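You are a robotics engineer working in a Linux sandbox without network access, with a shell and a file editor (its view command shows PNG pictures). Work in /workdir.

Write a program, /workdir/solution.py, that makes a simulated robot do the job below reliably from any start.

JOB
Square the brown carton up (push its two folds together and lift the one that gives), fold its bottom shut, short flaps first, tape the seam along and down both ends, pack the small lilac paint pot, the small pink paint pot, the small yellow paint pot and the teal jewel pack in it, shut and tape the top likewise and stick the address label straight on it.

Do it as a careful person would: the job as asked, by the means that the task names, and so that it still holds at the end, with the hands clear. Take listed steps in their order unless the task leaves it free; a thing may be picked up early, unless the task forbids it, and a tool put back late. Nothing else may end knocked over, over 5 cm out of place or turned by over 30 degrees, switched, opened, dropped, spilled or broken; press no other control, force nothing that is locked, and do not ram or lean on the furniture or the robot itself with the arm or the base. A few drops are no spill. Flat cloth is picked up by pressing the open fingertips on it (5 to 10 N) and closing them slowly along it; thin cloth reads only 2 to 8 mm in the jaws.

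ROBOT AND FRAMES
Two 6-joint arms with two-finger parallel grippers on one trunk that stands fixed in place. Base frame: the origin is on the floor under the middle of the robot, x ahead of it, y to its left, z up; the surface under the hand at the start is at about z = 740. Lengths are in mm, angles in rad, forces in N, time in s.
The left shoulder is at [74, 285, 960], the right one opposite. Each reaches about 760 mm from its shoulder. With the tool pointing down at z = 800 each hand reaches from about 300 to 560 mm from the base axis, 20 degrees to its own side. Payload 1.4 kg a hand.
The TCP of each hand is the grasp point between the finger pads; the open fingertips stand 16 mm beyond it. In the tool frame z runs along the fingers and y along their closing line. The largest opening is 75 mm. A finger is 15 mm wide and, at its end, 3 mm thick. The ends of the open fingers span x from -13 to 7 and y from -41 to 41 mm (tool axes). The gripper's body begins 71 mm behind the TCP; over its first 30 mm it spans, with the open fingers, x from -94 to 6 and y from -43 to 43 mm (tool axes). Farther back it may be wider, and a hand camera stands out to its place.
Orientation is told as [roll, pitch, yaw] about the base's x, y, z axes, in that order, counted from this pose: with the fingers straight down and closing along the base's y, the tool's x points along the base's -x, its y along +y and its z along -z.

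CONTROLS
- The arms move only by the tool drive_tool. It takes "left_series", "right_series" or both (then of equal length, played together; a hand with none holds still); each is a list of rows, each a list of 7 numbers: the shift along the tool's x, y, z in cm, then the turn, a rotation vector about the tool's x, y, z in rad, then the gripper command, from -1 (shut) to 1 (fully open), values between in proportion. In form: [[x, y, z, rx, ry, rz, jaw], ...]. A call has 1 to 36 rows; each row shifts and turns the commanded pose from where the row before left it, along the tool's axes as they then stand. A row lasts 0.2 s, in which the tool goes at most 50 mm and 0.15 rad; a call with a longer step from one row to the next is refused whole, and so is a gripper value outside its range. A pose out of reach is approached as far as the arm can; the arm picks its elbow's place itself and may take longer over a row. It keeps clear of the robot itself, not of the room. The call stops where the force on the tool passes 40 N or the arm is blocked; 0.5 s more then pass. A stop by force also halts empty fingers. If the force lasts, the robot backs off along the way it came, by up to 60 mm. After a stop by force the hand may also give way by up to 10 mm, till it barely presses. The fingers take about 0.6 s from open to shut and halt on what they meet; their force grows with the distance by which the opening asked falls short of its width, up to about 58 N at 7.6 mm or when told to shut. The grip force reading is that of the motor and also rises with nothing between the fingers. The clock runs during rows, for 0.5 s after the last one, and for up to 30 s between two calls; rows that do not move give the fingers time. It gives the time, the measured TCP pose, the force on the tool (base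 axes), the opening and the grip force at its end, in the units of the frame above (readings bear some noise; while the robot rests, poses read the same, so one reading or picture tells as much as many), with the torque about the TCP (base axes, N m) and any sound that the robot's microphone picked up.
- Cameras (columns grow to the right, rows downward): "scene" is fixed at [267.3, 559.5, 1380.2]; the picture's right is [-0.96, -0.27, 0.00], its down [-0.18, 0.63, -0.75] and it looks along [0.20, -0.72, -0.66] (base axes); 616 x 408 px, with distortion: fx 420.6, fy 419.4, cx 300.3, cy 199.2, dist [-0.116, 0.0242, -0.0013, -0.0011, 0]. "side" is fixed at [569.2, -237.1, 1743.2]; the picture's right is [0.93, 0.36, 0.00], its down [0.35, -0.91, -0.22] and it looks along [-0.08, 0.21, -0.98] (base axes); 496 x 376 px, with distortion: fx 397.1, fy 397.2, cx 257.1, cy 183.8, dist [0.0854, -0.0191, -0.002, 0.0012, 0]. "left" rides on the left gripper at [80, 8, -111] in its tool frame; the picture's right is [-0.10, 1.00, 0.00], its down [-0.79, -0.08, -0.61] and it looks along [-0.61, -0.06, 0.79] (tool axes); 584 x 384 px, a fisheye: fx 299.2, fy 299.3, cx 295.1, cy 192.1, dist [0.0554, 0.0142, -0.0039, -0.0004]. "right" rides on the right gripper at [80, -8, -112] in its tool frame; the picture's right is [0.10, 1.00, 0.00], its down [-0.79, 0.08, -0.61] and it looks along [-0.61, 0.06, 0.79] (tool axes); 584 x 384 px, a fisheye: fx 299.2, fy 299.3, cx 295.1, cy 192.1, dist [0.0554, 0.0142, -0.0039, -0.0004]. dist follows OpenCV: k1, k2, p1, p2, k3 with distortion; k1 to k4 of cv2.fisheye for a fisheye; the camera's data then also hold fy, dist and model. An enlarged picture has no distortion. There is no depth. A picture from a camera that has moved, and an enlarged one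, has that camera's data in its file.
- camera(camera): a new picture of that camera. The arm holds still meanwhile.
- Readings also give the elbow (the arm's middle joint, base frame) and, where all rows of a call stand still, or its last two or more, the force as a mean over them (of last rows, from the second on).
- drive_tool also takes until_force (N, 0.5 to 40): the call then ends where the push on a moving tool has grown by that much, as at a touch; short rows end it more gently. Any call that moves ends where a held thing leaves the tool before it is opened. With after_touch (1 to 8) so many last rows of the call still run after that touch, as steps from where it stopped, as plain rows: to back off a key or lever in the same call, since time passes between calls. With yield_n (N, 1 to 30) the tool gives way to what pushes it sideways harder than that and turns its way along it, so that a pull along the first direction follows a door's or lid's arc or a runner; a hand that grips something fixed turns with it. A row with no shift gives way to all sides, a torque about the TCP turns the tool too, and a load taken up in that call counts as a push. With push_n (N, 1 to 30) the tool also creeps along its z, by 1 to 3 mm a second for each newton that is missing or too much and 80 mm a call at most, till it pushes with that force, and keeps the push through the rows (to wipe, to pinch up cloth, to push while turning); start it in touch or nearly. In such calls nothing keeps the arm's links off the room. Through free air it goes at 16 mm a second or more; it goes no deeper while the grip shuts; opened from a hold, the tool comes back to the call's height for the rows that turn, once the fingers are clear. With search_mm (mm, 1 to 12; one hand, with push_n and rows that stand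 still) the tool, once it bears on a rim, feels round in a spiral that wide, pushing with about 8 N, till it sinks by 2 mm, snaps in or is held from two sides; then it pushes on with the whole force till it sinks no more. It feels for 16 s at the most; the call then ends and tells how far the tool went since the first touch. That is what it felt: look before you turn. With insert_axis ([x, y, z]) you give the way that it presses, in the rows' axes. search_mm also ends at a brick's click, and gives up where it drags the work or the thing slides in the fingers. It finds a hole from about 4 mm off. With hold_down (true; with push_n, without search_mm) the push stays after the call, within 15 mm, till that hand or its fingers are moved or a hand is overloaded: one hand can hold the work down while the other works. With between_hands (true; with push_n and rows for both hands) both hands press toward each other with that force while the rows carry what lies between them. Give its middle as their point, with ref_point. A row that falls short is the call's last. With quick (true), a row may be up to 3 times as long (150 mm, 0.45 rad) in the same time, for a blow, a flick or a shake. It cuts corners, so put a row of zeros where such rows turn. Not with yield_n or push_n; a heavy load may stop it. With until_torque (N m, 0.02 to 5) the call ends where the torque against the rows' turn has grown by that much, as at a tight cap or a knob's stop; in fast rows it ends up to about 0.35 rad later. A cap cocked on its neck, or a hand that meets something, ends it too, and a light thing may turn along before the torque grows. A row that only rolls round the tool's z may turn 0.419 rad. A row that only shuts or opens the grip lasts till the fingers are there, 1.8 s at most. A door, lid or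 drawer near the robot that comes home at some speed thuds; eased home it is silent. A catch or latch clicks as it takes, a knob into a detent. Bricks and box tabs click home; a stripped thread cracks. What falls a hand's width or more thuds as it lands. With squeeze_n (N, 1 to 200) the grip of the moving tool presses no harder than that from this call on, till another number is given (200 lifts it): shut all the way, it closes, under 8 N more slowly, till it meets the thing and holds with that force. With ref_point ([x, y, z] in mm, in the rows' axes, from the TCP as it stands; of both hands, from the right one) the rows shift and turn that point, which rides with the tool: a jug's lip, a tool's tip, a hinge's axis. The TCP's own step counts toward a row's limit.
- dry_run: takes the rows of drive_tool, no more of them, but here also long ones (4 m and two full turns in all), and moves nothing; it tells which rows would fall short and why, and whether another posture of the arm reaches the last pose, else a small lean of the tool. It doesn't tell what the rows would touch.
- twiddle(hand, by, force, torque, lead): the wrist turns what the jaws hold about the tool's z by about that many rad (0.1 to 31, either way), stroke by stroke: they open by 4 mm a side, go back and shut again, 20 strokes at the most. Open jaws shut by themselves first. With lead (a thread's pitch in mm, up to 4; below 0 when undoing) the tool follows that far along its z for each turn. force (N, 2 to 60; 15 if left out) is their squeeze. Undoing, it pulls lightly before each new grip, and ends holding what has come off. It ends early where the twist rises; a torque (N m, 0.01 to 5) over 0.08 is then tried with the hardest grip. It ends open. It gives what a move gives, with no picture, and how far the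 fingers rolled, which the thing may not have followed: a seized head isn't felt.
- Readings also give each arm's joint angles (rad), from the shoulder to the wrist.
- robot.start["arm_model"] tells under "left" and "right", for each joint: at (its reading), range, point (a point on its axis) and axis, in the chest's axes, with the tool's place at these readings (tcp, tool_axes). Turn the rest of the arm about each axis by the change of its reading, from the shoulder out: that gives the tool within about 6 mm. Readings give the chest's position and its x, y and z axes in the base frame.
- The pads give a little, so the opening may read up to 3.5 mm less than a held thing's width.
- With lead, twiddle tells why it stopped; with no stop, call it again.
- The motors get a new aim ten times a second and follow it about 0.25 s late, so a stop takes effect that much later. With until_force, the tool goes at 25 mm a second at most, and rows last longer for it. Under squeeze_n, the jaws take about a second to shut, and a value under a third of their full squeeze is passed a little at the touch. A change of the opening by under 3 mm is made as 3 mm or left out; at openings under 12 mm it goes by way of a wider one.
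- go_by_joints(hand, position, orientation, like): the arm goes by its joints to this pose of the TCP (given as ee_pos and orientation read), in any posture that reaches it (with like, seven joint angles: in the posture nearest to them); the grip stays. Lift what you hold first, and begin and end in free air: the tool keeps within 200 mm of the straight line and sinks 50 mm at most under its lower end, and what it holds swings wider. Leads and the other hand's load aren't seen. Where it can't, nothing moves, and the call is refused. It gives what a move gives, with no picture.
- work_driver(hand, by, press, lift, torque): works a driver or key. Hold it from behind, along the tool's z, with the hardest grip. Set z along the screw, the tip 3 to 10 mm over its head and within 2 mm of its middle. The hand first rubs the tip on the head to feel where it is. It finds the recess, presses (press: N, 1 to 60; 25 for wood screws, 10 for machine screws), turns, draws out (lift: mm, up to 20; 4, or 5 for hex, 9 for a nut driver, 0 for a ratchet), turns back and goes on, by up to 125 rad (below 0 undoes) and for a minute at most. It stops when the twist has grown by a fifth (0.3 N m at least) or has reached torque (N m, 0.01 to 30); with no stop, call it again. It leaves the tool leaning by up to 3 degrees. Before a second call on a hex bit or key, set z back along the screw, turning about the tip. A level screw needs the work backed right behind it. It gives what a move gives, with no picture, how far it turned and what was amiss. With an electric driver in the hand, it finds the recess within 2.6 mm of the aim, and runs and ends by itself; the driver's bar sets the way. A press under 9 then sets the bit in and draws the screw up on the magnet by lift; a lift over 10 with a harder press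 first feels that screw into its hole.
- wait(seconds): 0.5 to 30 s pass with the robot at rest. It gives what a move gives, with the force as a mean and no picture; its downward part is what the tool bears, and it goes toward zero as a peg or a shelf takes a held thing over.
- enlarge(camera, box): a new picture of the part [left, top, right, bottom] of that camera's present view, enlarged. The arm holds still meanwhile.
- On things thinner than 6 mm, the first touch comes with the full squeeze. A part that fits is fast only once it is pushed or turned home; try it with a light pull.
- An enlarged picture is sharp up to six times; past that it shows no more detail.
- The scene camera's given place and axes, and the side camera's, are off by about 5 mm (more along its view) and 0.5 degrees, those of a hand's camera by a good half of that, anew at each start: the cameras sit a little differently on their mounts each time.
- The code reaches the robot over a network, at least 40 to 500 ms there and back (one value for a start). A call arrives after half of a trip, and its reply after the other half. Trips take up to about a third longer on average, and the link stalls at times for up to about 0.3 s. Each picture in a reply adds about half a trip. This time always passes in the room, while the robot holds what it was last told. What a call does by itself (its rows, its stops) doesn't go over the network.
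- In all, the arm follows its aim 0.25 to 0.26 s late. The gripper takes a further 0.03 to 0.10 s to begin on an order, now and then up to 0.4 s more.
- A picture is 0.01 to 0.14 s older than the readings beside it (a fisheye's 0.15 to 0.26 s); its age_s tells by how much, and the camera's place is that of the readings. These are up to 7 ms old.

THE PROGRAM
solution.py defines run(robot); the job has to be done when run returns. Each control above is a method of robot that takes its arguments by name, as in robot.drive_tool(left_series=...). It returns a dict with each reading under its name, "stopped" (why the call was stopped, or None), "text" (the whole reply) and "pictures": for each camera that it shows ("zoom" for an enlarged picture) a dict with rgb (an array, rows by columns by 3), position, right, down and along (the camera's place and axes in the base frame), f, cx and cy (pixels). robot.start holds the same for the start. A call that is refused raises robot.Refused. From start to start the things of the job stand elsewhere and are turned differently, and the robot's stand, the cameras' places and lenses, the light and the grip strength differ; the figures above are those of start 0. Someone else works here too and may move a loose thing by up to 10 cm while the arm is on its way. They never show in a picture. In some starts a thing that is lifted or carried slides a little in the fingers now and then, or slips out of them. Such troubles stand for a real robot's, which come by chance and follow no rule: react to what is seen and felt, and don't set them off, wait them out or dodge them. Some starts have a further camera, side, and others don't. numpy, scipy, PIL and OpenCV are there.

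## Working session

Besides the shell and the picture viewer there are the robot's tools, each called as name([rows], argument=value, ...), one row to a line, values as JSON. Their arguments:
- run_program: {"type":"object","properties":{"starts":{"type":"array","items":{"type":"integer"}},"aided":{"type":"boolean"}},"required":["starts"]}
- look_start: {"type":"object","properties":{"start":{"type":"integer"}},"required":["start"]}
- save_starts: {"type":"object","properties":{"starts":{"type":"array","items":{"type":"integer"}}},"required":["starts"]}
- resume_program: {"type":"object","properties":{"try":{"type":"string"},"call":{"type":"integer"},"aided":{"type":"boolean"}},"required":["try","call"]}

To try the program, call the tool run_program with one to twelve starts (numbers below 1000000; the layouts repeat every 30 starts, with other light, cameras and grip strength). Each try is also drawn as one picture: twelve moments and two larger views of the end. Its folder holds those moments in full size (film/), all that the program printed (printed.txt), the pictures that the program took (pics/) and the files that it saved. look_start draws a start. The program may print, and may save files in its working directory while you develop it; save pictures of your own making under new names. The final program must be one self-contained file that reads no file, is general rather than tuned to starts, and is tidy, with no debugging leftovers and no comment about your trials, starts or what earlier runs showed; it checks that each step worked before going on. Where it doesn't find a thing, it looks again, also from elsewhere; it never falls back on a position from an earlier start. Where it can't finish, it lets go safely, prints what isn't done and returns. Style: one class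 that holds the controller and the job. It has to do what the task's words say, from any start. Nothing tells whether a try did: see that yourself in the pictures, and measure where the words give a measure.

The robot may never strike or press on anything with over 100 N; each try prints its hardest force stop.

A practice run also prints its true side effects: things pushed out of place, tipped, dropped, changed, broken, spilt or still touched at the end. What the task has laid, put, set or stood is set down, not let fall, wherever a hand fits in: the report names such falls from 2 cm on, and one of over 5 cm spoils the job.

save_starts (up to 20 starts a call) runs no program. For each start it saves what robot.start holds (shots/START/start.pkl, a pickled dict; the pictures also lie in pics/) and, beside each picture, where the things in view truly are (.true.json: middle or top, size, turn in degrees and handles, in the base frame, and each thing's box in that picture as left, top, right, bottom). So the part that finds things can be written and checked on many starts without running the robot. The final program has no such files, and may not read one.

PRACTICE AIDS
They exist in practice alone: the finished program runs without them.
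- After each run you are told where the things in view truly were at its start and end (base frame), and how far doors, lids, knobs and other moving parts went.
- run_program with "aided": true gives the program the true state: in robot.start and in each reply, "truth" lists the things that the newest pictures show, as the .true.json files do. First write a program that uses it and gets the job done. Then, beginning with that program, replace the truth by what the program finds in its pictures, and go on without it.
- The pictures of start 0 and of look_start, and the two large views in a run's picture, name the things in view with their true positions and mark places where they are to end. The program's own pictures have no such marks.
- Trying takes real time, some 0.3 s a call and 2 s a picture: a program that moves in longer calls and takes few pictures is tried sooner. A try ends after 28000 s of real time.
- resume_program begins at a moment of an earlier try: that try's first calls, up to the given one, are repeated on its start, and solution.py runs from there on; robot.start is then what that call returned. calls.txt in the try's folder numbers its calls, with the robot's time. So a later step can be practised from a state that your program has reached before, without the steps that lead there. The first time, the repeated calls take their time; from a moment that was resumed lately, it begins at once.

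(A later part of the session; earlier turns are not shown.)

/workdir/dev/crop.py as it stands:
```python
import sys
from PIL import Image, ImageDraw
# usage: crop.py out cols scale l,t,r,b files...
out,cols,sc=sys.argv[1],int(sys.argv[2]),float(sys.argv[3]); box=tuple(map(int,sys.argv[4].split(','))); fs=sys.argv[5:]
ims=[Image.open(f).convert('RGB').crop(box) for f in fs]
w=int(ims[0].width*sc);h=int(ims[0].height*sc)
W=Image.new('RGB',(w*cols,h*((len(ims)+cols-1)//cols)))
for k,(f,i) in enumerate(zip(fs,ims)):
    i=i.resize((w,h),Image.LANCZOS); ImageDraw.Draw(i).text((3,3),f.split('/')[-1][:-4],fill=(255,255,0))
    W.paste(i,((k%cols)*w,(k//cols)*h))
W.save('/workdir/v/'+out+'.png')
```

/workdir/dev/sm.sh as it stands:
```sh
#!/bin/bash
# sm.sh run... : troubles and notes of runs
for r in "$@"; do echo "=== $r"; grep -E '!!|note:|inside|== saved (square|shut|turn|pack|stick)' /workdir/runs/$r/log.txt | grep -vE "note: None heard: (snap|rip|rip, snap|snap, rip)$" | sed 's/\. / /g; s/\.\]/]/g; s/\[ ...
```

run_program(starts=[93,71,64,67,77,79,81,84], aided=true)

```text
start 93: the program ran to its end; ended at 1571 s after 955 calls; force stops 0; side effects: none; picture: runs/103_start93/film.png
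truly, at the start (base frame, mm): brown carton middle [462.0, 19.0, 742.0], turned -74.0 degrees; small lilac paint pot middle [311.0, -366.0, 759.0], turned -4.0 degrees; brown carton inside top [419.0, 6.0, 818.0], turned -74.0 degrees; small pink paint pot middle [309.0, -106.0, 759.0], turned 124.0 degrees; small yellow paint pot middle [409.0, -323.0, 759.0], turned -69.0 degrees; teal jewel pack middle [489.0, -413.0, 753.0], turned 106.0 degrees; address label middle [599.0, -373.0, 815.0], turned -57.0 degrees; brown carton left bottom flap middle [371.0, 29.0, 748.0], turned to 0.0 degrees (shut 90.0, open 0.0); brown carton front bottom flap middle [377.0, -6.0, 742.0], turned to 0.0 degrees (shut 90.0, open 0.0); brown carton left wall middle [452.0, 52.0, 748.0], turned to 2.0 degrees (shut 90.0, open 0.0); brown carton right bottom flap middle [431.0, -183.0, 744.0], turned to -0.0 degrees (shut 90.0, open 0.0); brown carton back bottom flap middle [418.0, -150.0, 751.0], turned to 0.0 degrees (shut 90.0, open 0.0); brown carton back wall middle [503.0, -126.0, 751.0], turned to 178.0 degrees (shut 90.0, open 0.0); brown carton left top flap middle [534.0, 76.0, 748.0], turned to 0.0 degrees (shut 90.0, open 0.0); brown carton front top flap middle [547.0, 43.0, 742.0], turned to 0.0 degrees (shut 90.0, open 0.0); label feeder middle [621.0, -359.0, 777.0], turned -57.0 degrees
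truly, at the end (base frame, mm): brown carton middle [418.0, -121.0, 792.0], turned -153.0 degrees; address label middle [399.0, -77.0, 846.0], turned -63.0 degrees; brown carton right top flap middle [315.0, -86.0, 837.0], turned to 93.1 degrees (shut 90.0, open 0.0); brown carton right wall middle [281.0, -104.0, 792.0], turned to 88.1 degrees (shut 90.0, open 0.0); brown carton front top flap middle [401.0, -87.0, 843.0], turned to 90.2 degrees (shut 90.0, open 0.0); red tape gun middle [500.0, 274.0, 769.0], turned 12.0 degrees; brown carton back top flap middle [361.0, -20.0, 843.0], turned to 90.4 degrees (shut 90.0, open 0.0); brown carton front bottom flap middle [401.0, -87.0, 742.0], turned to 90.0 degrees (shut 90.0, open 0.0)
truly, parts that move: brown carton left bottom flap turns from 90 (shut) to 0 (open) degrees: 0 at the start, 0 to 167 on the way, 89.7 at the end; brown carton front bottom flap turns from 90 (shut) to 0 (open) degrees: 0 at the start, -0.2 to 90.5 on the way, 90 at the end; brown carton left wall turns from 90 (shut) to 0 (open) degrees: 2 at the start, 2 to 135 on the way, 88.1 at the end; brown carton right bottom flap turns from 90 (shut) to 0 (open) degrees: -0 at the start, -0 to 165.7 on the way, 89.8 at the end; brown carton back bottom flap turns from 90 (shut) to 0 (open) degrees: 0 at the start, -0.5 to 90.5 on the way, 90 at the end; brown carton back wall turns from 90 (shut) to 0 (open) degrees: 178 at the start, 45 to 178 on the way, 91.9 at the end; brown carton left top flap turns from 90 (shut) to 0 (open) degrees: 0 at the start, -0.6 to 167.3 on the way, 95 at the end; brown carton front top flap turns from 90 (shut) to 0 (open) degrees: 0 at the start, 0 to 90.2 on the way, 90.2 at the end
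The parcel is packed, taped and labelled.

start 71: the program ran to its end; ended at 1806 s after 957 calls; force stops 0; side effects: none; picture: runs/103_start71/film.png
truly, at the start (base frame, mm): brown carton middle [382.0, 15.0, 742.0], turned -53.0 degrees; small lilac paint pot middle [276.0, -183.0, 759.0], turned -1.0 degrees; brown carton inside top [346.0, -12.0, 818.0], turned -53.0 degrees; small pink paint pot middle [287.0, -400.0, 759.0], turned -91.0 degrees; small yellow paint pot middle [436.0, -459.0, 759.0], turned -169.0 degrees; teal jewel pack middle [400.0, -367.0, 753.0], turned -2.0 degrees; address label middle [539.0, -335.0, 815.0], turned -99.0 degrees; brown carton left bottom flap middle [293.0, -8.0, 748.0], turned to 0.0 degrees (shut 90.0, open 0.0); brown carton front bottom flap middle [311.0, -39.0, 742.0], turned to 0.0 degrees (shut 90.0, open 0.0); brown carton left wall middle [361.0, 43.0, 748.0], turned to 2.0 degrees (shut 90.0, open 0.0); brown carton back bottom flap middle [401.0, -158.0, 751.0], turned to 0.0 degrees (shut 90.0, open 0.0); brown carton back wall middle [472.0, -105.0, 751.0], turned to 178.0 degrees (shut 90.0, open 0.0); brown carton left top flap middle [429.0, 94.0, 748.0], turned to 0.0 degrees (shut 90.0, open 0.0); brown carton front top flap middle [453.0, 68.0, 742.0], turned to 0.0 degrees (shut 90.0, open 0.0); label feeder middle [565.0, -339.0, 777.0], turned -99.0 degrees; brown carton back top flap middle [543.0, -52.0, 751.0], turned to 0.0 degrees (shut 90.0, open 0.0)
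truly, at the end (base frame, mm): brown carton middle [422.0, -84.0, 792.0], turned -148.0 degrees; address label middle [397.0, -49.0, 846.0], turned -59.0 degrees; red tape gun middle [423.0, 273.0, 769.0], turned 9.0 degrees; brown carton right wall middle [285.0, -79.0, 792.0], turned to 88.6 degrees (shut 90.0, open 0.0); brown carton right top flap middle [317.0, -58.0, 836.0], turned to 94.6 degrees (shut 90.0, open 0.0); brown carton front top flap middle [402.0, -52.0, 843.0], turned to 90.5 degrees (shut 90.0, open 0.0); brown carton back wall middle [338.0, 44.0, 792.0], turned to 91.4 degrees (shut 90.0, open 0.0); label feeder middle [565.0, -339.0, 777.0], turned -99.0 degrees; brown carton back top flap middle [358.0, 12.0, 843.0], turned to 90.5 degrees (shut 90.0, open 0.0); folded teal t-shirt middle [563.0, 495.0, 771.0], turned -89.0 degrees
truly, parts that move: brown carton left bottom flap turns from 90 (shut) to 0 (open) degrees: 0 at the start, 0 to 164.9 on the way, 89.7 at the end; brown carton front bottom flap turns from 90 (shut) to 0 (open) degrees: 0 at the start, 0 to 90.6 on the way, 90 at the end; brown carton left wall turns from 90 (shut) to 0 (open) degrees: 2 at the start, 2 to 135 on the way, 88.6 at the end; brown carton back bottom flap turns from 90 (shut) to 0 (open) degrees: 0 at the start, -0.2 to 90.3 on the way, 90 at the end; brown carton back wall turns from 90 (shut) to 0 (open) degrees: 178 at the start, 45 to 178 on the way, 91.4 at the end; brown carton left top flap turns from 90 (shut) to 0 (open) degrees: 0 at the start, -1 to 166.1 on the way, 95.9 at the end; brown carton front top flap turns from 90 (shut) to 0 (open) degrees: 0 at the start, -3.8 to 90.6 on the way, 90.5 at the end; brown carton back top flap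 turns from 90 (shut) to 0 (open) degrees: 0 at the start, -1.2 to 90.6 on the way, 90.5 at the end
The parcel is packed, taped and labelled.

start 64: the program ran to its end; ended at 1504 s after 1076 calls; force stops 0; side effects: none; picture: runs/103_start64/film.png
truly, at the start (base frame, mm): brown carton middle [438.0, 133.0, 742.0], turned -25.0 degrees; small lilac paint pot middle [756.0, -102.0, 759.0], turned -118.0 degrees; brown carton inside top [419.0, 93.0, 818.0], turned -25.0 degrees; small pink paint pot middle [520.0, -124.0, 759.0], turned -40.0 degrees; small yellow paint pot middle [607.0, -240.0, 759.0], turned 138.0 degrees; teal jewel pack middle [704.0, -155.0, 753.0], turned 127.0 degrees; address label middle [768.0, 24.0, 815.0], turned -61.0 degrees; brown carton left bottom flap middle [370.0, 71.0, 748.0], turned to 0.0 degrees (shut 90.0, open 0.0); brown carton left wall middle [406.0, 148.0, 748.0], turned to 2.0 degrees (shut 90.0, open 0.0); brown carton front bottom flap middle [400.0, 53.0, 742.0], turned to 0.0 degrees (shut 90.0, open 0.0); brown carton left top flap middle [442.0, 225.0, 748.0], turned to 0.0 degrees (shut 90.0, open 0.0); brown carton back bottom flap middle [535.0, -11.0, 751.0], turned to 0.0 degrees (shut 90.0, open 0.0); brown carton front top flap middle [476.0, 213.0, 742.0], turned to 0.0 degrees (shut 90.0, open 0.0); red tape gun middle [272.0, 377.0, 769.0], turned 57.0 degrees; brown carton back wall middle [573.0, 69.0, 751.0], turned to 178.0 degrees (shut 90.0, open 0.0); brown carton back top flap middle [611.0, 150.0, 751.0], turned to 0.0 degrees (shut 90.0, open 0.0)
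truly, at the end (base frame, mm): brown carton middle [585.0, -16.0, 792.0], turned -82.0 degrees; small lilac paint pot middle [542.0, 4.0, 768.0], turned 26.0 degrees; brown carton inside top [509.0, -27.0, 748.0], turned -82.0 degrees; small pink paint pot middle [476.0, -65.0, 765.0], turned 126.0 degrees; small yellow paint pot middle [551.0, -64.0, 766.0], turned 58.0 degrees; teal jewel pack middle [471.0, 0.0, 760.0], turned -82.0 degrees; address label middle [768.0, 24.0, 815.0], turned -61.0 degrees; red tape gun middle [271.0, 377.0, 769.0], turned 56.0 degrees; folded teal t-shirt middle [189.0, 607.0, 771.0], turned -44.0 degrees; folded teal t-shirt middle [193.0, 617.0, 750.0], turned -46.0 degrees; brown carton back top flap middle [435.0, -45.0, 881.0], turned to 0.3 degrees (shut 90.0, open 0.0); brown carton right top flap middle [519.0, -104.0, 845.0], turned to 81.2 degrees (shut 90.0, open 0.0); brown carton right wall middle [526.0, -141.0, 792.0], turned to 87.4 degrees (shut 90.0, open 0.0)
truly, parts that move: brown carton left bottom flap turns from 90 (shut) to 0 (open) degrees: 0 at the start, 0 to 160.6 on the way, 89.7 at the end; brown carton left wall turns from 90 (shut) to 0 (open) degrees: 2 at the start, 2 to 135 on the way, 87.4 at the end; brown carton front bottom flap turns from 90 (shut) to 0 (open) degrees: 0 at the start, -1.7 to 90.4 on the way, 90 at the end; brown carton left top flap turns from 90 (shut) to 0 (open) degrees: 0 at the start, -1.9 to 168.7 on the way, 102.9 at the end; brown carton back bottom flap turns from 90 (shut) to 0 (open) degrees: 0 at the start, -1.2 to 90.4 on the way, 90 at the end; brown carton front top flap turns from 90 (shut) to 0 (open) degrees: 0 at the start, -1.4 to 6 on the way, 0.1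 at the end; brown carton back wall turns from 90 (shut) to 0 (open) degrees: 178 at the start, 45 to 178 on the way, 92.6 at the end; brown carton back top flap turns from 90 (shut) to 0 (open) degrees: 0 at the start, -2.1 to 3.3 on the way, 0.3 at the end
Trying to shut and tape the top: the short flaps do not go down
Trying to shut and tape the top: the short flaps do not go down
Trying to shut and tape the top: the short flaps do not go down
Not done: shut and tape the top, stick the label on

start 67: the program ran to its end; ended at 2172 s after 1274 calls; force stops 0; side effects: none; picture: runs/103_start67/film.png
truly, at the start (base frame, mm): brown carton middle [493.0, 55.0, 742.0], turned -90.0 degrees; small lilac paint pot middle [398.0, -348.0, 759.0], turned 105.0 degrees; brown carton inside top [448.0, 55.0, 818.0], turned -90.0 degrees; small pink paint pot middle [651.0, -298.0, 759.0], turned -106.0 degrees; small yellow paint pot middle [520.0, -483.0, 759.0], turned -19.0 degrees; teal jewel pack middle [346.0, -465.0, 753.0], turned 157.0 degrees; address label middle [510.0, -283.0, 815.0], turned -84.0 degrees; brown carton front bottom flap middle [404.0, 55.0, 742.0], turned to 0.0 degrees (shut 90.0, open 0.0); brown carton left bottom flap middle [408.0, 90.0, 748.0], turned to 0.0 degrees (shut 90.0, open 0.0); brown carton back bottom flap middle [404.0, -95.0, 751.0], turned to 0.0 degrees (shut 90.0, open 0.0); brown carton left wall middle [493.0, 90.0, 748.0], turned to 2.0 degrees (shut 90.0, open 0.0); label feeder middle [536.0, -281.0, 777.0], turned -84.0 degrees; brown carton back wall middle [493.0, -95.0, 751.0], turned to 178.0 degrees (shut 90.0, open 0.0); brown carton left top flap middle [578.0, 90.0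, 748.0], turned to 0.0 degrees (shut 90.0, open 0.0); brown carton front top flap middle [582.0, 55.0, 742.0], turned to 0.0 degrees (shut 90.0, open 0.0); brown carton back top flap middle [582.0, -95.0, 751.0], turned to 0.0 degrees (shut 90.0, open 0.0)
truly, at the end (base frame, mm): brown carton middle [429.0, -67.0, 792.0], turned -161.0 degrees; address label middle [408.0, -24.0, 845.0], turned -70.0 degrees; brown carton back wall middle [373.0, 77.0, 792.0], turned to 92.0 degrees (shut 90.0, open 0.0); label feeder middle [536.0, -281.0, 777.0], turned -84.0 degrees; brown carton back top flap middle [386.0, 41.0, 843.0], turned to 90.3 degrees (shut 90.0, open 0.0); brown carton right top flap middle [331.0, -18.0, 836.0], turned to 94.2 degrees (shut 90.0, open 0.0); brown carton right wall middle [295.0, -32.0, 792.0], turned to 88.0 degrees (shut 90.0, open 0.0); brown carton front top flap middle [416.0, -30.0, 843.0], turned to 89.9 degrees (shut 90.0, open 0.0); red tape gun middle [543.0, 266.0, 769.0], turned 8.0 degrees
truly, parts that move: brown carton front bottom flap turns from 90 (shut) to 0 (open) degrees: 0 at the start, -1.5 to 90.6 on the way, 90 at the end; brown carton left bottom flap turns from 90 (shut) to 0 (open) degrees: 0 at the start, 0 to 166.9 on the way, 89.7 at the end; brown carton back bottom flap turns from 90 (shut) to 0 (open) degrees: 0 at the start, -1.6 to 90.4 on the way, 90 at the end; brown carton left wall turns from 90 (shut) to 0 (open) degrees: 2 at the start, 2 to 135 on the way, 88 at the end; brown carton back wall turns from 90 (shut) to 0 (open) degrees: 178 at the start, 45 to 178 on the way, 92 at the end; brown carton left top flap turns from 90 (shut) to 0 (open) degrees: 0 at the start, -1.6 to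 163.7 on the way, 93 at the end; brown carton front top flap turns from 90 (shut) to 0 (open) degrees: 0 at the start, -11 to 90.4 on the way, 89.9 at the end; brown carton back top flap turns from 90 (shut) to 0 (open) degrees: 0 at the start, -8.7 to 90.5 on the way, 90.3 at the end
Taping once more: the tape gun is held up
Taping once more: the tape gun is held up
Taping once more: the tape gun is held up
Taping once more: the tape gun is held up
Taping once more: the tape gun is held up
Trying to shut and tape the bottom: the tape does not stick
The parcel is packed, taped and labelled.

start 77: the program ran to its end; ended at 1612 s after 1038 calls; force stops 0; side effects: none; picture: runs/103_start77/film.png
truly, at the start (base frame, mm): brown carton middle [528.0, 43.0, 742.0], turned -121.0 degrees; small lilac paint pot middle [303.0, -196.0, 759.0], turned 74.0 degrees; brown carton inside top [489.0, 66.0, 818.0], turned -121.0 degrees; small pink paint pot middle [589.0, -221.0, 759.0], turned -107.0 degrees; small yellow paint pot middle [415.0, -444.0, 759.0], turned -108.0 degrees; teal jewel pack middle [365.0, -359.0, 753.0], turned -19.0 degrees; address label middle [563.0, -388.0, 815.0], turned -112.0 degrees; brown carton back bottom flap middle [374.0, -39.0, 751.0], turned to 0.0 degrees (shut 90.0, open 0.0); brown carton right bottom flap middle [359.0, -71.0, 744.0], turned to -0.0 degrees (shut 90.0, open 0.0); brown carton front bottom flap middle [452.0, 89.0, 742.0], turned to 0.0 degrees (shut 90.0, open 0.0); brown carton right wall middle [432.0, -115.0, 744.0], turned to 2.0 degrees (shut 90.0, open 0.0); brown carton left bottom flap middle [473.0, 117.0, 748.0], turned to 0.0 degrees (shut 90.0, open 0.0); brown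 carton back wall middle [450.0, -85.0, 751.0], turned to 178.0 degrees (shut 90.0, open 0.0); brown carton right top flap middle [505.0, -159.0, 744.0], turned to -0.0 degrees (shut 90.0, open 0.0); brown carton back top flap middle [526.0, -131.0, 751.0], turned to 0.0 degrees (shut 90.0, open 0.0); brown carton left wall middle [546.0, 73.0, 748.0], turned to 2.0 degrees (shut 90.0, open 0.0)
truly, at the end (base frame, mm): brown carton middle [411.0, -95.0, 792.0], turned -168.0 degrees; address label middle [398.0, -49.0, 845.0], turned -78.0 degrees; red tape gun middle [469.0, 271.0, 769.0], turned 11.0 degrees; brown carton right top flap middle [321.0, -35.0, 839.0], turned to 90.7 degrees (shut 90.0, open 0.0); brown carton right wall middle [284.0, -43.0, 792.0], turned to 88.5 degrees (shut 90.0, open 0.0); brown carton front top flap middle [403.0, -58.0, 843.0], turned to 90.1 degrees (shut 90.0, open 0.0); brown carton back wall middle [375.0, 55.0, 792.0], turned to 91.5 degrees (shut 90.0, open 0.0); brown carton back top flap middle [383.0, 17.0, 843.0], turned to 90.3 degrees (shut 90.0, open 0.0)
truly, parts that move: brown carton back bottom flap turns from 90 (shut) to 0 (open) degrees: 0 at the start, 0 to 90.4 on the way, 90 at the end; brown carton right bottom flap turns from 90 (shut) to 0 (open) degrees: -0 at the start, -0 to 160.3 on the way, 89.7 at the end; brown carton front bottom flap turns from 90 (shut) to 0 (open) degrees: 0 at the start, 0 to 90.5 on the way, 90 at the end; brown carton right wall turns from 90 (shut) to 0 (open) degrees: 2 at the start, 2 to 135 on the way, 88.5 at the end; brown carton left bottom flap turns from 90 (shut) to 0 (open) degrees: 0 at the start, 0 to 166.3 on the way, 89.7 at the end; brown carton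 back wall turns from 90 (shut) to 0 (open) degrees: 178 at the start, 45 to 178 on the way, 91.5 at the end; brown carton right top flap turns from 90 (shut) to 0 (open) degrees: -0 at the start, -0.4 to 149.3 on the way, 90.7 at the end; brown carton back top flap turns from 90 (shut) to 0 (open) degrees: 0 at the start, -1.8 to 90.7 on the way, 90.3 at the end
Trying to shut and tape the top: the short flaps do not go down
The parcel is packed, taped and labelled.

start 79: the program ran to its end; ended at 1534 s after 936 calls; force stops 0; side effects: none; picture: runs/103_start79/film.png
truly, at the start (base frame, mm): brown carton middle [517.0, 100.0, 742.0], turned -88.0 degrees; small lilac paint pot middle [349.0, -116.0, 759.0], turned 124.0 degrees; brown carton inside top [472.0, 99.0, 818.0], turned -88.0 degrees; small pink paint pot middle [490.0, -359.0, 759.0], turned -137.0 degrees; small yellow paint pot middle [417.0, -242.0, 759.0], turned -101.0 degrees; teal jewel pack middle [385.0, -327.0, 753.0], turned 141.0 degrees; address label middle [607.0, -231.0, 815.0], turned -99.0 degrees; brown carton back bottom flap middle [432.0, -52.0, 751.0], turned to 0.0 degrees (shut 90.0, open 0.0); brown carton front bottom flap middle [428.0, 98.0, 742.0], turned to 0.0 degrees (shut 90.0, open 0.0); brown carton left bottom flap middle [431.0, 133.0, 748.0], turned to 0.0 degrees (shut 90.0, open 0.0); brown carton back wall middle [521.0, -50.0, 751.0], turned to 178.0 degrees (shut 90.0, open 0.0); label feeder middle [633.0, -235.0, 777.0], turned -99.0 degrees; brown carton left wall middle [516.0, 135.0, 748.0], turned to 2.0 degrees (shut 90.0, open 0.0); brown carton back top flap middle [610.0, -47.0, 751.0], turned to 0.0 degrees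 (shut 90.0, open 0.0); red tape gun middle [460.0, 324.0, 769.0], turned 10.0 degrees; brown carton left top flap middle [601.0, 137.0, 748.0], turned to 0.0 degrees (shut 90.0, open 0.0)
truly, at the end (base frame, mm): brown carton middle [435.0, -57.0, 792.0], turned -158.0 degrees; address label middle [416.0, -15.0, 845.0], turned -68.0 degrees; red tape gun middle [462.0, 324.0, 769.0], turned 10.0 degrees; brown carton back wall middle [372.0, 84.0, 792.0], turned to 92.2 degrees (shut 90.0, open 0.0); brown carton back top flap middle [386.0, 48.0, 843.0], turned to 90.3 degrees (shut 90.0, open 0.0); brown carton right wall middle [300.0, -29.0, 792.0], turned to 87.8 degrees (shut 90.0, open 0.0); brown carton right top flap middle [335.0, -13.0, 837.0], turned to 93.7 degrees (shut 90.0, open 0.0); brown carton front top flap middle [421.0, -21.0, 843.0], turned to 90.1 degrees (shut 90.0, open 0.0)
truly, parts that move: brown carton back bottom flap turns from 90 (shut) to 0 (open) degrees: 0 at the start, -0.1 to 90.4 on the way, 90 at the end; brown carton front bottom flap turns from 90 (shut) to 0 (open) degrees: 0 at the start, 0 to 90.5 on the way, 90 at the end; brown carton left bottom flap turns from 90 (shut) to 0 (open) degrees: 0 at the start, 0 to 165.7 on the way, 89.7 at the end; brown carton back wall turns from 90 (shut) to 0 (open) degrees: 178 at the start, 45 to 178 on the way, 92.2 at the end; brown carton left wall turns from 90 (shut) to 0 (open) degrees: 2 at the start, 2 to 135 on the way, 87.8 at the end; brown carton back top flap turns from 90 (shut) to 0 (open) degrees: 0 at the start, -0.8 to 90.5 on the way, 90.3 at the end; brown carton left top flap turns from 90 (shut) to 0 (open) degrees: 0 at the start, 0 to 165.4 on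 the way, 93.8 at the end; brown carton front top flap turns from 90 (shut) to 0 (open) degrees: 0 at the start, -0.3 to 90.1 on the way, 90.1 at the end
The parcel is packed, taped and labelled.

start 81: the program ran to its end; ended at 1545 s after 1012 calls; force stops 0; side effects: none; picture: runs/103_start81/film.png
truly, at the start (base frame, mm): small lilac paint pot middle [644.0, -261.0, 759.0], turned 129.0 degrees; brown carton inside top [384.0, 179.0, 818.0], turned -45.0 degrees; small pink paint pot middle [723.0, -94.0, 759.0], turned -72.0 degrees; small yellow paint pot middle [608.0, -55.0, 759.0], turned 83.0 degrees; teal jewel pack middle [601.0, -195.0, 753.0], turned 138.0 degrees; address label middle [748.0, 13.0, 815.0], turned -45.0 degrees; brown carton left bottom flap middle [331.0, 175.0, 748.0], turned to 0.0 degrees (shut 90.0, open 0.0); brown carton front bottom flap middle [353.0, 148.0, 742.0], turned to 0.0 degrees (shut 90.0, open 0.0); brown carton left wall middle [391.0, 236.0, 748.0], turned to 2.0 degrees (shut 90.0, open 0.0); brown carton back bottom flap middle [459.0, 42.0, 751.0], turned to 0.0 degrees (shut 90.0, open 0.0); brown carton left top flap middle [451.0, 296.0, 748.0], turned to 0.0 degrees (shut 90.0, open 0.0); brown carton back wall middle [522.0, 105.0, 751.0], turned to 178.0 degrees (shut 90.0, open 0.0); brown carton right bottom flap middle [487.0, 20.0, 744.0], turned to -0.0 degrees (shut 90.0, open 0.0); red tape gun middle [264.0, 354.0, 769.0], turned 55.0 degrees; brown carton front top flap middle [479.0, 274.0, 742.0], turned to 0.0 degrees (shut 90.0, open 0.0); brown carton back top flap middle [585.0, 168.0, 751.0], turned to 0.0 degrees (shut 90.0, open 0.0)
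truly, at the end (base frame, mm): brown carton middle [438.0, -13.0, 792.0], turned -154.0 degrees; address label middle [415.0, 31.0, 845.0], turned -63.0 degrees; red tape gun middle [261.0, 356.0, 769.0], turned 53.0 degrees; folded teal t-shirt middle [189.0, 607.0, 771.0], turned -44.0 degrees; folded teal t-shirt middle [193.0, 617.0, 750.0], turned -46.0 degrees; brown carton back wall middle [367.0, 124.0, 792.0], turned to 91.6 degrees (shut 90.0, open 0.0); brown carton back top flap middle [383.0, 89.0, 843.0], turned to 90.3 degrees (shut 90.0, open 0.0); brown carton right top flap middle [335.0, 24.0, 839.0], turned to 90.0 degrees (shut 90.0, open 0.0); brown carton left top flap middle [469.0, 87.0, 836.0], turned to 94.2 degrees (shut 90.0, open 0.0); brown carton back bottom flap middle [383.0, 89.0, 742.0], turned to 90.0 degrees (shut 90.0, open 0.0); brown carton right wall middle [302.0, 6.0, 792.0], turned to 88.4 degrees (shut 90.0, open 0.0)
truly, parts that move: brown carton left bottom flap turns from 90 (shut) to 0 (open) degrees: 0 at the start, 0 to 164.9 on the way, 89.7 at the end; brown carton front bottom flap turns from 90 (shut) to 0 (open) degrees: 0 at the start, -1.4 to 90.4 on the way, 90 at the end; brown carton left wall turns from 90 (shut) to 0 (open) degrees: 2 at the start, 2 to 135 on the way, 88.4 at the end; brown carton back bottom flap turns from 90 (shut) to 0 (open) degrees: 0 at the start, -0.1 to 90.4 on the way, 90 at the end; brown carton left top flap turns from 90 (shut) to 0 (open) degrees: 0 at the start, -1.5 to 167 on the way, 94.2 at the end; brown carton back wall turns from 90 (shut) to 0 (open) degrees: 178 at the start, 45 to 178 on the way, 91.6 at the end; brown carton right bottom flap turns from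 90 (shut) to 0 (open) degrees: -0 at the start, -0 to 163.1 on the way, 89.7 at the end; brown carton front top flap turns from 90 (shut) to 0 (open) degrees: 0 at the start, -0.6 to 90.5 on the way, 90.3 at the end
Taping once more: the tape does not take
The parcel is packed, taped and labelled.

start 84: the program ran to its end; ended at 1511 s after 899 calls; force stops 1, the hardest at 40 N; side effects: none; picture: runs/103_start84/film.png
truly, at the start (base frame, mm): brown carton middle [411.0, 33.0, 742.0], turned -72.0 degrees; small lilac paint pot middle [312.0, -321.0, 759.0], turned 157.0 degrees; brown carton inside top [368.0, 19.0, 818.0], turned -72.0 degrees; small pink paint pot middle [469.0, -315.0, 759.0], turned -79.0 degrees; small yellow paint pot middle [297.0, -185.0, 759.0], turned -104.0 degrees; teal jewel pack middle [377.0, -411.0, 753.0], turned 26.0 degrees; address label middle [601.0, -312.0, 815.0], turned -96.0 degrees; brown carton left bottom flap middle [319.0, 39.0, 748.0], turned to 0.0 degrees (shut 90.0, open 0.0); brown carton front bottom flap middle [326.0, 5.0, 742.0], turned to 0.0 degrees (shut 90.0, open 0.0); brown carton left wall middle [400.0, 66.0, 748.0], turned to 2.0 degrees (shut 90.0, open 0.0); brown carton back bottom flap middle [374.0, -138.0, 751.0], turned to 0.0 degrees (shut 90.0, open 0.0); brown carton left top flap middle [480.0, 93.0, 748.0], turned to 0.0 degrees (shut 90.0, open 0.0); brown carton back wall middle [458.0, -110.0, 751.0], turned to 178.0 degrees (shut 90.0, open 0.0); brown carton front top flap middle [495.0, 61.0, 742.0], turned to 0.0 degrees (shut 90.0, open 0.0); brown carton back top flap middle [542.0, -82.0, 751.0], turned to 0.0 degrees (shut 90.0, open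 0.0); label feeder middle [627.0, -314.0, 777.0], turned -96.0 degrees
truly, at the end (base frame, mm): brown carton middle [423.0, -72.0, 792.0], turned -163.0 degrees; address label middle [407.0, -29.0, 845.0], turned -73.0 degrees; red tape gun middle [493.0, 320.0, 769.0], turned 6.0 degrees; brown carton back wall middle [373.0, 73.0, 792.0], turned to 92.1 degrees (shut 90.0, open 0.0); brown carton right top flap middle [327.0, -20.0, 837.0], turned to 92.6 degrees (shut 90.0, open 0.0); brown carton right wall middle [291.0, -32.0, 792.0], turned to 87.9 degrees (shut 90.0, open 0.0); brown carton back top flap middle [384.0, 36.0, 843.0], turned to 90.3 degrees (shut 90.0, open 0.0); brown carton front top flap middle [412.0, -36.0, 843.0], turned to 90.2 degrees (shut 90.0, open 0.0)
truly, parts that move: brown carton left bottom flap turns from 90 (shut) to 0 (open) degrees: 0 at the start, -0.1 to 164.8 on the way, 89.7 at the end; brown carton front bottom flap turns from 90 (shut) to 0 (open) degrees: 0 at the start, -0.1 to 90.5 on the way, 90 at the end; brown carton left wall turns from 90 (shut) to 0 (open) degrees: 2 at the start, 2 to 135 on the way, 87.9 at the end; brown carton back bottom flap turns from 90 (shut) to 0 (open) degrees: 0 at the start, 0 to 90.4 on the way, 90 at the end; brown carton left top flap turns from 90 (shut) to 0 (open) degrees: 0 at the start, -1.4 to 162.9 on the way, 92.7 at the end; brown carton back wall turns from 90 (shut) to 0 (open) degrees: 178 at the start, 45 to 178 on the way, 92.1 at the end; brown carton front top flap turns from 90 (shut) to 0 (open) degrees: 0 at the start, -0.6 to 90.2 on the way, 90.2 at the end; brown carton back top flap turns from 90 (shut) to 0 (open) degrees: 0 at the start,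 -0.9 to 90.6 on the way, 90.3 at the end
The parcel is packed, taped and labelled.
```

```bash
cd /workdir; W=230 dev/sm.sh 103_start{93,71,64,67,77,79,81,84}
```

```text
=== 103_start93
square up 190 t 378.3; shut bottom 392 t 703.3; turn over 418 t 751.4; 
#642 note: 'stopped in row 4 (right hand): the held thing left the tool; the commanded pose is now the measured one' stopped in row 4 (right hand): the held thing left the tool; the commanded pose is now the measured one
 inside lilac [-31 -37 766] pink [-27 33 765] yellow [22 37 765] jewel [29 -35 760] 1°
pack goods 664 t 1076.4; shut top 858 t 1386.9; stick on 909 t 1499.7; 
=== 103_start71
square up 163 t 387.7; shut bottom 361 t 757.0; turn over 387 t 811.5; 
 inside pink [-25 -41 765] lilac [-33 39 766] jewel [32 42 760] -1° yellow [23 -31 765]
pack goods 660 t 1230.7; shut top 859 t 1600.5; stick on 910 t 1721.4; 
=== 103_start64
square up 229 t 409.6; 
#287 note: None right hand OOR: row 8 (row 8: the arm would meet the robot's body; short by 31.0 mm and 0.087 rad)
shut bottom 435 t 713.1; turn over 480 t 770.4; 
 inside yellow [-43 -36 766] pink [-35 39 765] jewel [32 35 760] 0° lilac [26 -37 768]
pack goods 783 t 1115.5; 
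!! TROUBLE shut and tape the top Trouble('the short flaps do not go down') [('close', 2290), ('fold_shorts', 1914)]
!! TROUBLE shut and tape the top Trouble('the short flaps do not go down') [('close', 2290), ('fold_shorts', 1914)]
!! TROUBLE shut and tape the top Trouble('the short flaps do not go down') [('close', 2290), ('fold_shorts', 1914)]
=== 103_start67
square up 125 t 299.1; 
#283 note: 'stopped in row 6 (left hand): the arm was blocked; the commanded pose is now the measured one' heard: rip stopped in row 6 (left hand): the arm was blocked; the commanded pose is now the measured one
!! tape pass failed: the tape gun is held up
#311 note: 'stopped in row 6 (left hand): the arm was blocked; the commanded pose is now the measured one' heard: rip stopped in row 6 (left hand): the arm was blocked; the commanded pose is now the measured one
!! tape pass failed: the tape gun is held up
#413 note: 'stopped in row 6 (left hand): the arm was blocked; the commanded pose is now the measured one' heard: rip stopped in row 6 (left hand): the arm was blocked; the commanded pose is now the measured one
!! tape pass failed: the tape gun is held up
#441 note: 'stopped in row 6 (left hand): the arm was blocked; the commanded pose is now the measured one' heard: rip stopped in row 6 (left hand): the arm was blocked; the commanded pose is now the measured one
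!! tape pass failed: the tape gun is held up
#515 note: 'stopped in row 6 (left hand): the arm was blocked; the commanded pose is now the measured one' heard: rip stopped in row 6 (left hand): the arm was blocked; the commanded pose is now the measured one
!! tape pass failed: the tape gun is held up
!! TROUBLE shut and tape the bottom Trouble('the tape does not stick') [('close', 2290), ('tape', 2280)]
shut bottom 643 t 1151.8; turn over 669 t 1201.3; 
 inside jewel [-34 -31 760] -9° lilac [-29 36 765] yellow [19 37 765] pink [30 -42 766]
pack goods 934 t 1575.9; 
#1019 note: None left hand OOR: row 3 (row 3: joint 4 at its end (1 is at the shoulder); short by 11.0 mm and 0.017 rad)
shut top 1178 t 1988.4; stick on 1228 t 2099.3; 
=== 103_start77
square up 165 t 328.9; shut bottom 367 t 634.7; turn over 393 t 680.7; 
 inside lilac [-24 -39 765] jewel [-41 34 760] -6° yellow [36 32 769] pink [27 -33 765]
pack goods 651 t 998.7; 
!! TROUBLE shut and tape the top Trouble('the short flaps do not go down') [('close', 2290), ('fold_shorts', 1914)]
shut top 941 t 1439.4; stick on 992 t 1546.6; 
=== 103_start79
square up 189 t 373.1; 
#247 note: None right hand OOR: row 8 (row 8: the arm would meet the robot's body; short by 30.0 mm and 0.087 rad)
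shut bottom 391 t 700.3; turn over 416 t 747.8; 
 inside lilac [-26 -39 765] jewel [-39 37 760] 1° yellow [20 34 765] pink [25 -36 765]
pack goods 665 t 1065.1; shut top 840 t 1356.5; stick on 890 t 1465.0; 
=== 103_start81
square up 168 t 318.5; shut bottom 364 t 616.5; turn over 390 t 661.5; 
 inside jewel [-47 -39 760] 7° lilac [-28 37 765] yellow [20 35 765] pink [17 -35 765]
pack goods 667 t 1003.2; 
#821 note: None the right forearm leant on something, up to 5 N
#822 note: None the right forearm leant on something, up to 4 N
!! tape pass failed: the tape does not take
shut top 919 t 1377.0; stick on 968 t 1479.9; 
=== 103_start84
square up 148 t 327.3; shut bottom 347 t 655.5; turn over 373 t 704.0; 
 inside lilac [-26 -37 765] jewel [-36 34 760] 4° pink [22 35 765] yellow [21 -36 765]
pack goods 626 t 1028.3; shut top 801 t 1326.6; 
#816 note: 'stopped in row 2 (right hand): the force on the tool passed its limit at 40 N (the readings are from after the stop); the commanded pose is now the measured one' stopped in row 2 (right hand): the force on the tool pas
stick on 853 t 1439.0; 
```

```bash
cd /workdir; cat dev/lg.sh; awk '/^#2[5-8][0-9] /' runs/103_start67/log.txt | sed 's/\. / /g; s/\.\]/]/g; s/\[ */[/g; s/  */ /g' | cut -c1-190 | tail -32; awk '/^#5[6-9][0-9] |^#60[0-9] /' runs/103_start67/log.txt | grep -E "roll|grip|saw carton" | sed 's/\. / /g; s/\.\]/]/g; s/\[ */[/g; s/  */ /g' | cut -c1-190 | tail -22
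```

```text
#!/bin/bash
# lg.sh run_start [from-line-regex] [width] : compact log
sed -n "/${2:-saved mapped}/,\$p" /workdir/runs/$1/log.txt | grep -v "^  File\|^    *[~^]\+$" | sed 's/\. / /g; s/\.\]/]/g; s/\[ */[/g; s/  */ /g; s/\.0\b//g' | cut -c1-${3:-130}
#251 saw tape gun (382 415 71°) m0.72 err [-11.2 -0.5] 0.6°
#255 saw tape gun (382 416 71°) m0.71 err [-11.6 -0.2] 0.8°
#256 leg 1 l err [-9 4 0] F [-0 -1 2] w55 
#257 T: fb=50 lb=95 rb=93 ft=2 ([409.0, 8.0, 911.0], -159.0) 90
#259 leg 2 l err [-1 1 -2] F [0 1 2] w55 
#260 T: fb=50 lb=95 rb=93 ft=2 ([409.0, 8.0, 911.0], -159.0) 90
#266 grip [-195.8 32.9 752.8] turned [0 3.6 -0.4] centre err [-3.1 6.1 7.5]
#266 t519 >>> tape_seam 0 6
#270 saw carton (398 9 22°) [917 93 47 94 52 87] m0.78 err [-11.3 1.5] 0.9°
#270 T: bb=50 fb=50 lb=95 rb=93 ([409.0, 8.0, 911.0], -159.0) 90
#271 leg 1 r err [-7 4 -2] F [0 -0 2] w0 
#272 T: bb=50 fb=50 lb=95 rb=93 ([409.0, 8.0, 911.0], -159.0) 90
#274 leg 2 r err [-10 3 0] F [-2 1 21] w0 
#275 T: bb=88 fb=90 lb=95 rb=93 ([410.0, -2.0, 911.0], -159.0) 90
#279 roll [-143 -50 18] at [-145 8 -55] lean 19 
#282 roll [-126 -50 9 6.5] at [-124 -3 -50] lean 9 
#283 note: 'stopped in row 6 (left hand): the arm was blocked; the commanded pose is now the measured one' heard: rip stopped in row 6 (left hand): the arm was blocked; the commanded pose is
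#284 roll [-126 -26 13 6.5] at [-123 15 -47] lean 13 rip TRUE y 12.2 z -61 roll -7.7 seamerr 3.6 yaw -0.2
#569 saw carton (407 -6 23°) [917 92 48 89 55 90] m0.88 err [-10.5 0.7] 0.2°
#578 roll [-143 -50 18] at [-138 -4 -46] lean 17 
#581 roll [-126 -50 9 6.5] at [-124 -6 -42] lean 8 rip 
#582 roll [-126 -26 13 6.5] at [-121 4 -29] lean 11 rip TRUE y -1.5 z -35 roll 2.8 seamerr 5.6 yaw 1.1
#584 roll [-126 -20 16 6.5] at [-121 3 -21] lean 15 
#585 roll [-126 -15 18 6.5] at [-121 2 -14] lean 16 rip 
#586 roll [-107 16 14 0.5] at [-93 -8 27] lean 11 rip 
#587 roll [-50 12 12 0.5 12 ] at [-47 1 15] lean 11 rip, rip TRUE y -2.3 z 9 roll 3.0 seamerr 5.7 yaw 1.1
#590 roll [-8 12 22 0.5 12 ] at [-2 3 14] lean 21 rip, rip 
#591 roll [34 12 36 0.5 12 ] at [45 0 14] lean 33 rip 
#592 roll [76 12 46 0.5 12 ] at [93 -3 14] lean 41 rip, rip TRUE y -6.1 z 6 roll 4.9 seamerr 1.8 yaw 1.1
#595 roll [92 12 46 0.5 9 ] at [107 1 14] lean 42 
#596 roll [135 -13 58] at [142 -1 7] lean 56 rip 
#597 roll [135 -13 58 1.1 0.8] at [149 2 5] lean 55 
#598 roll [135 -13 58 1.6 1.6] at [155 1 -4] lean 53 
#599 roll [135 -13 58 2.2 2.4] at [164 -3 -7] lean 51 
#602 roll [125 -13 58 -6.5] at [119 -4 -21] lean 57 rip 
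#603 roll [135 -20 58] at [143 0 6] lean 56 
#604 roll [135 -20 58 1.1 0.8] at [147 1 3] lean 55 
#605 roll [135 -20 58 1.6 1.6] at [151 1 -4] lean 54 
#606 roll [135 -20 58 2.2 2.4] at [158 -1 -13] lean 53 
#609 roll [125 -20 58 -6.5] at [119 0 -28] lean 59 
```

```bash
cd /workdir; grep -E "roll \[-126\.? +-(26|50)|grip|>> tape_seam|TRUE" runs/103_start67/log.txt | head -22| sed 's/\. / /g; s/\.\]/]/g; s/\[ */[/g; s/  */ /g' | cut -c1-150; sed -n 279,284p runs/103_start67/calls.txt | cut -c1-250; grep -n camera runs/103_start67/calls.txt | awk -F: '$1>274 && $1<290' | cut -c1-80; ls runs/103_start67/pics | awk -F_ '$1>=0' | sed -n 1,3p; cat dev/at.py
```

```text
#266 grip [-195.8 32.9 752.8] turned [0 3.6 -0.4] centre err [-3.1 6.1 7.5]
#266 t519 >>> tape_seam 0 6
#282 roll [-126 -50 9 6.5] at [-124 -3 -50] lean 9 
#284 roll [-126 -26 13 6.5] at [-123 15 -47] lean 13 rip TRUE y 12.2 z -61 roll -7.7 seamerr 3.6 yaw -0.2
#294 grip [-197.9 34.8 755.7] turned [0 4.1 -1.1] centre err [-3.1 2.5 6.5]
#294 t565 >>> tape_seam -4 6
#310 roll [-126 -50 9 6.5] at [-124 0 -49] lean 9 
#312 roll [-126 -26 13 6.5] at [-124 22 -50] lean 12 rip TRUE y 15.1 z -63 roll -7.6 seamerr -0.6 yaw -0.2
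#396 grip [-200.1 33.9 760 ] turned [0.1 0.9 -0.7] centre err [-3 3 6]
#396 t720 >>> tape_seam 5 7
#412 roll [-126 -50 9 7] at [-123 -4 -44] lean 8 rip 
#414 roll [-126 -26 13 7] at [-123 19 -45] lean 12 rip TRUE y 17.4 z -55 roll -1.9 seamerr 8.8 yaw -0.5
#424 grip [-200 34.6 759.5] turned [0.1 -0.7 -1.2] centre err [-3.3 1.8 6.7]
#424 t766 >>> tape_seam -9 7
#440 roll [-126 -50 9 7] at [-124 -5 -42] lean 8 
#442 roll [-126 -26 13 7] at [-124 18 -41] lean 12 rip TRUE y 5.9 z -52 roll -3.2 seamerr -5.6 yaw -0.2
#498 grip [-201.5 33.8 759.4] turned [0 5.8 -0.7] centre err [-2.6 2.9 5.6]
#498 t888 >>> tape_seam 10 7
#514 roll [-126 -50 9 7] at [-122 -2 -49] lean 8 
#516 roll [-126 -26 13 7] at [-121 23 -52] lean 12 rip TRUE y 23.7 z -67 roll -3.2 seamerr 14.9 yaw 0.5
#565 grip [-196.4 34.5 755.8] turned [0 6.1 -0.7] centre err [-2.5 4.2 5.7]
#565 t998 >>> tape_seam 0 6
279 540.3 s drive_tool
280 541.5 s drive_tool
281 542.7 s drive_tool
282 544.9 s drive_tool
283 547.3 s drive_tool
284 548.3 s go_by_joints
275:275 535.8 s camera
276:276 536.1 s camera
277:277 536.6 s camera
278:278 537.0 s camera
285:285 548.6 s camera
289:289 561.4 s camera
000_left.json
000_left.png
000_right.json
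"""at.py run out cols scale l,t,r,b call... : pictures taken by these calls"""
import sys,re,os,subprocess
run=sys.argv[1]; calls=[l.split() for l in open(f'/workdir/runs/{run}/calls.txt') if l[0].isdigit()]
pics=sorted((f for f in os.listdir(f'/workdir/runs/{run}/pics') if f.endswith('png') and not f.startswith('000')),key=lambda f:int(f.split('_')[0]))
shots=[int(c[0]) for c in calls if c[3] in('camera','enlarge')][-len(pics):]; m=dict(zip(shots,pics))
fs=[f'/workdir/runs/{run}/pics/'+m[int(c)] for c in sys.argv[6:]]
subprocess.run(['python3','/workdir/dev/crop.py',*sys.argv[2:6],*fs])
```

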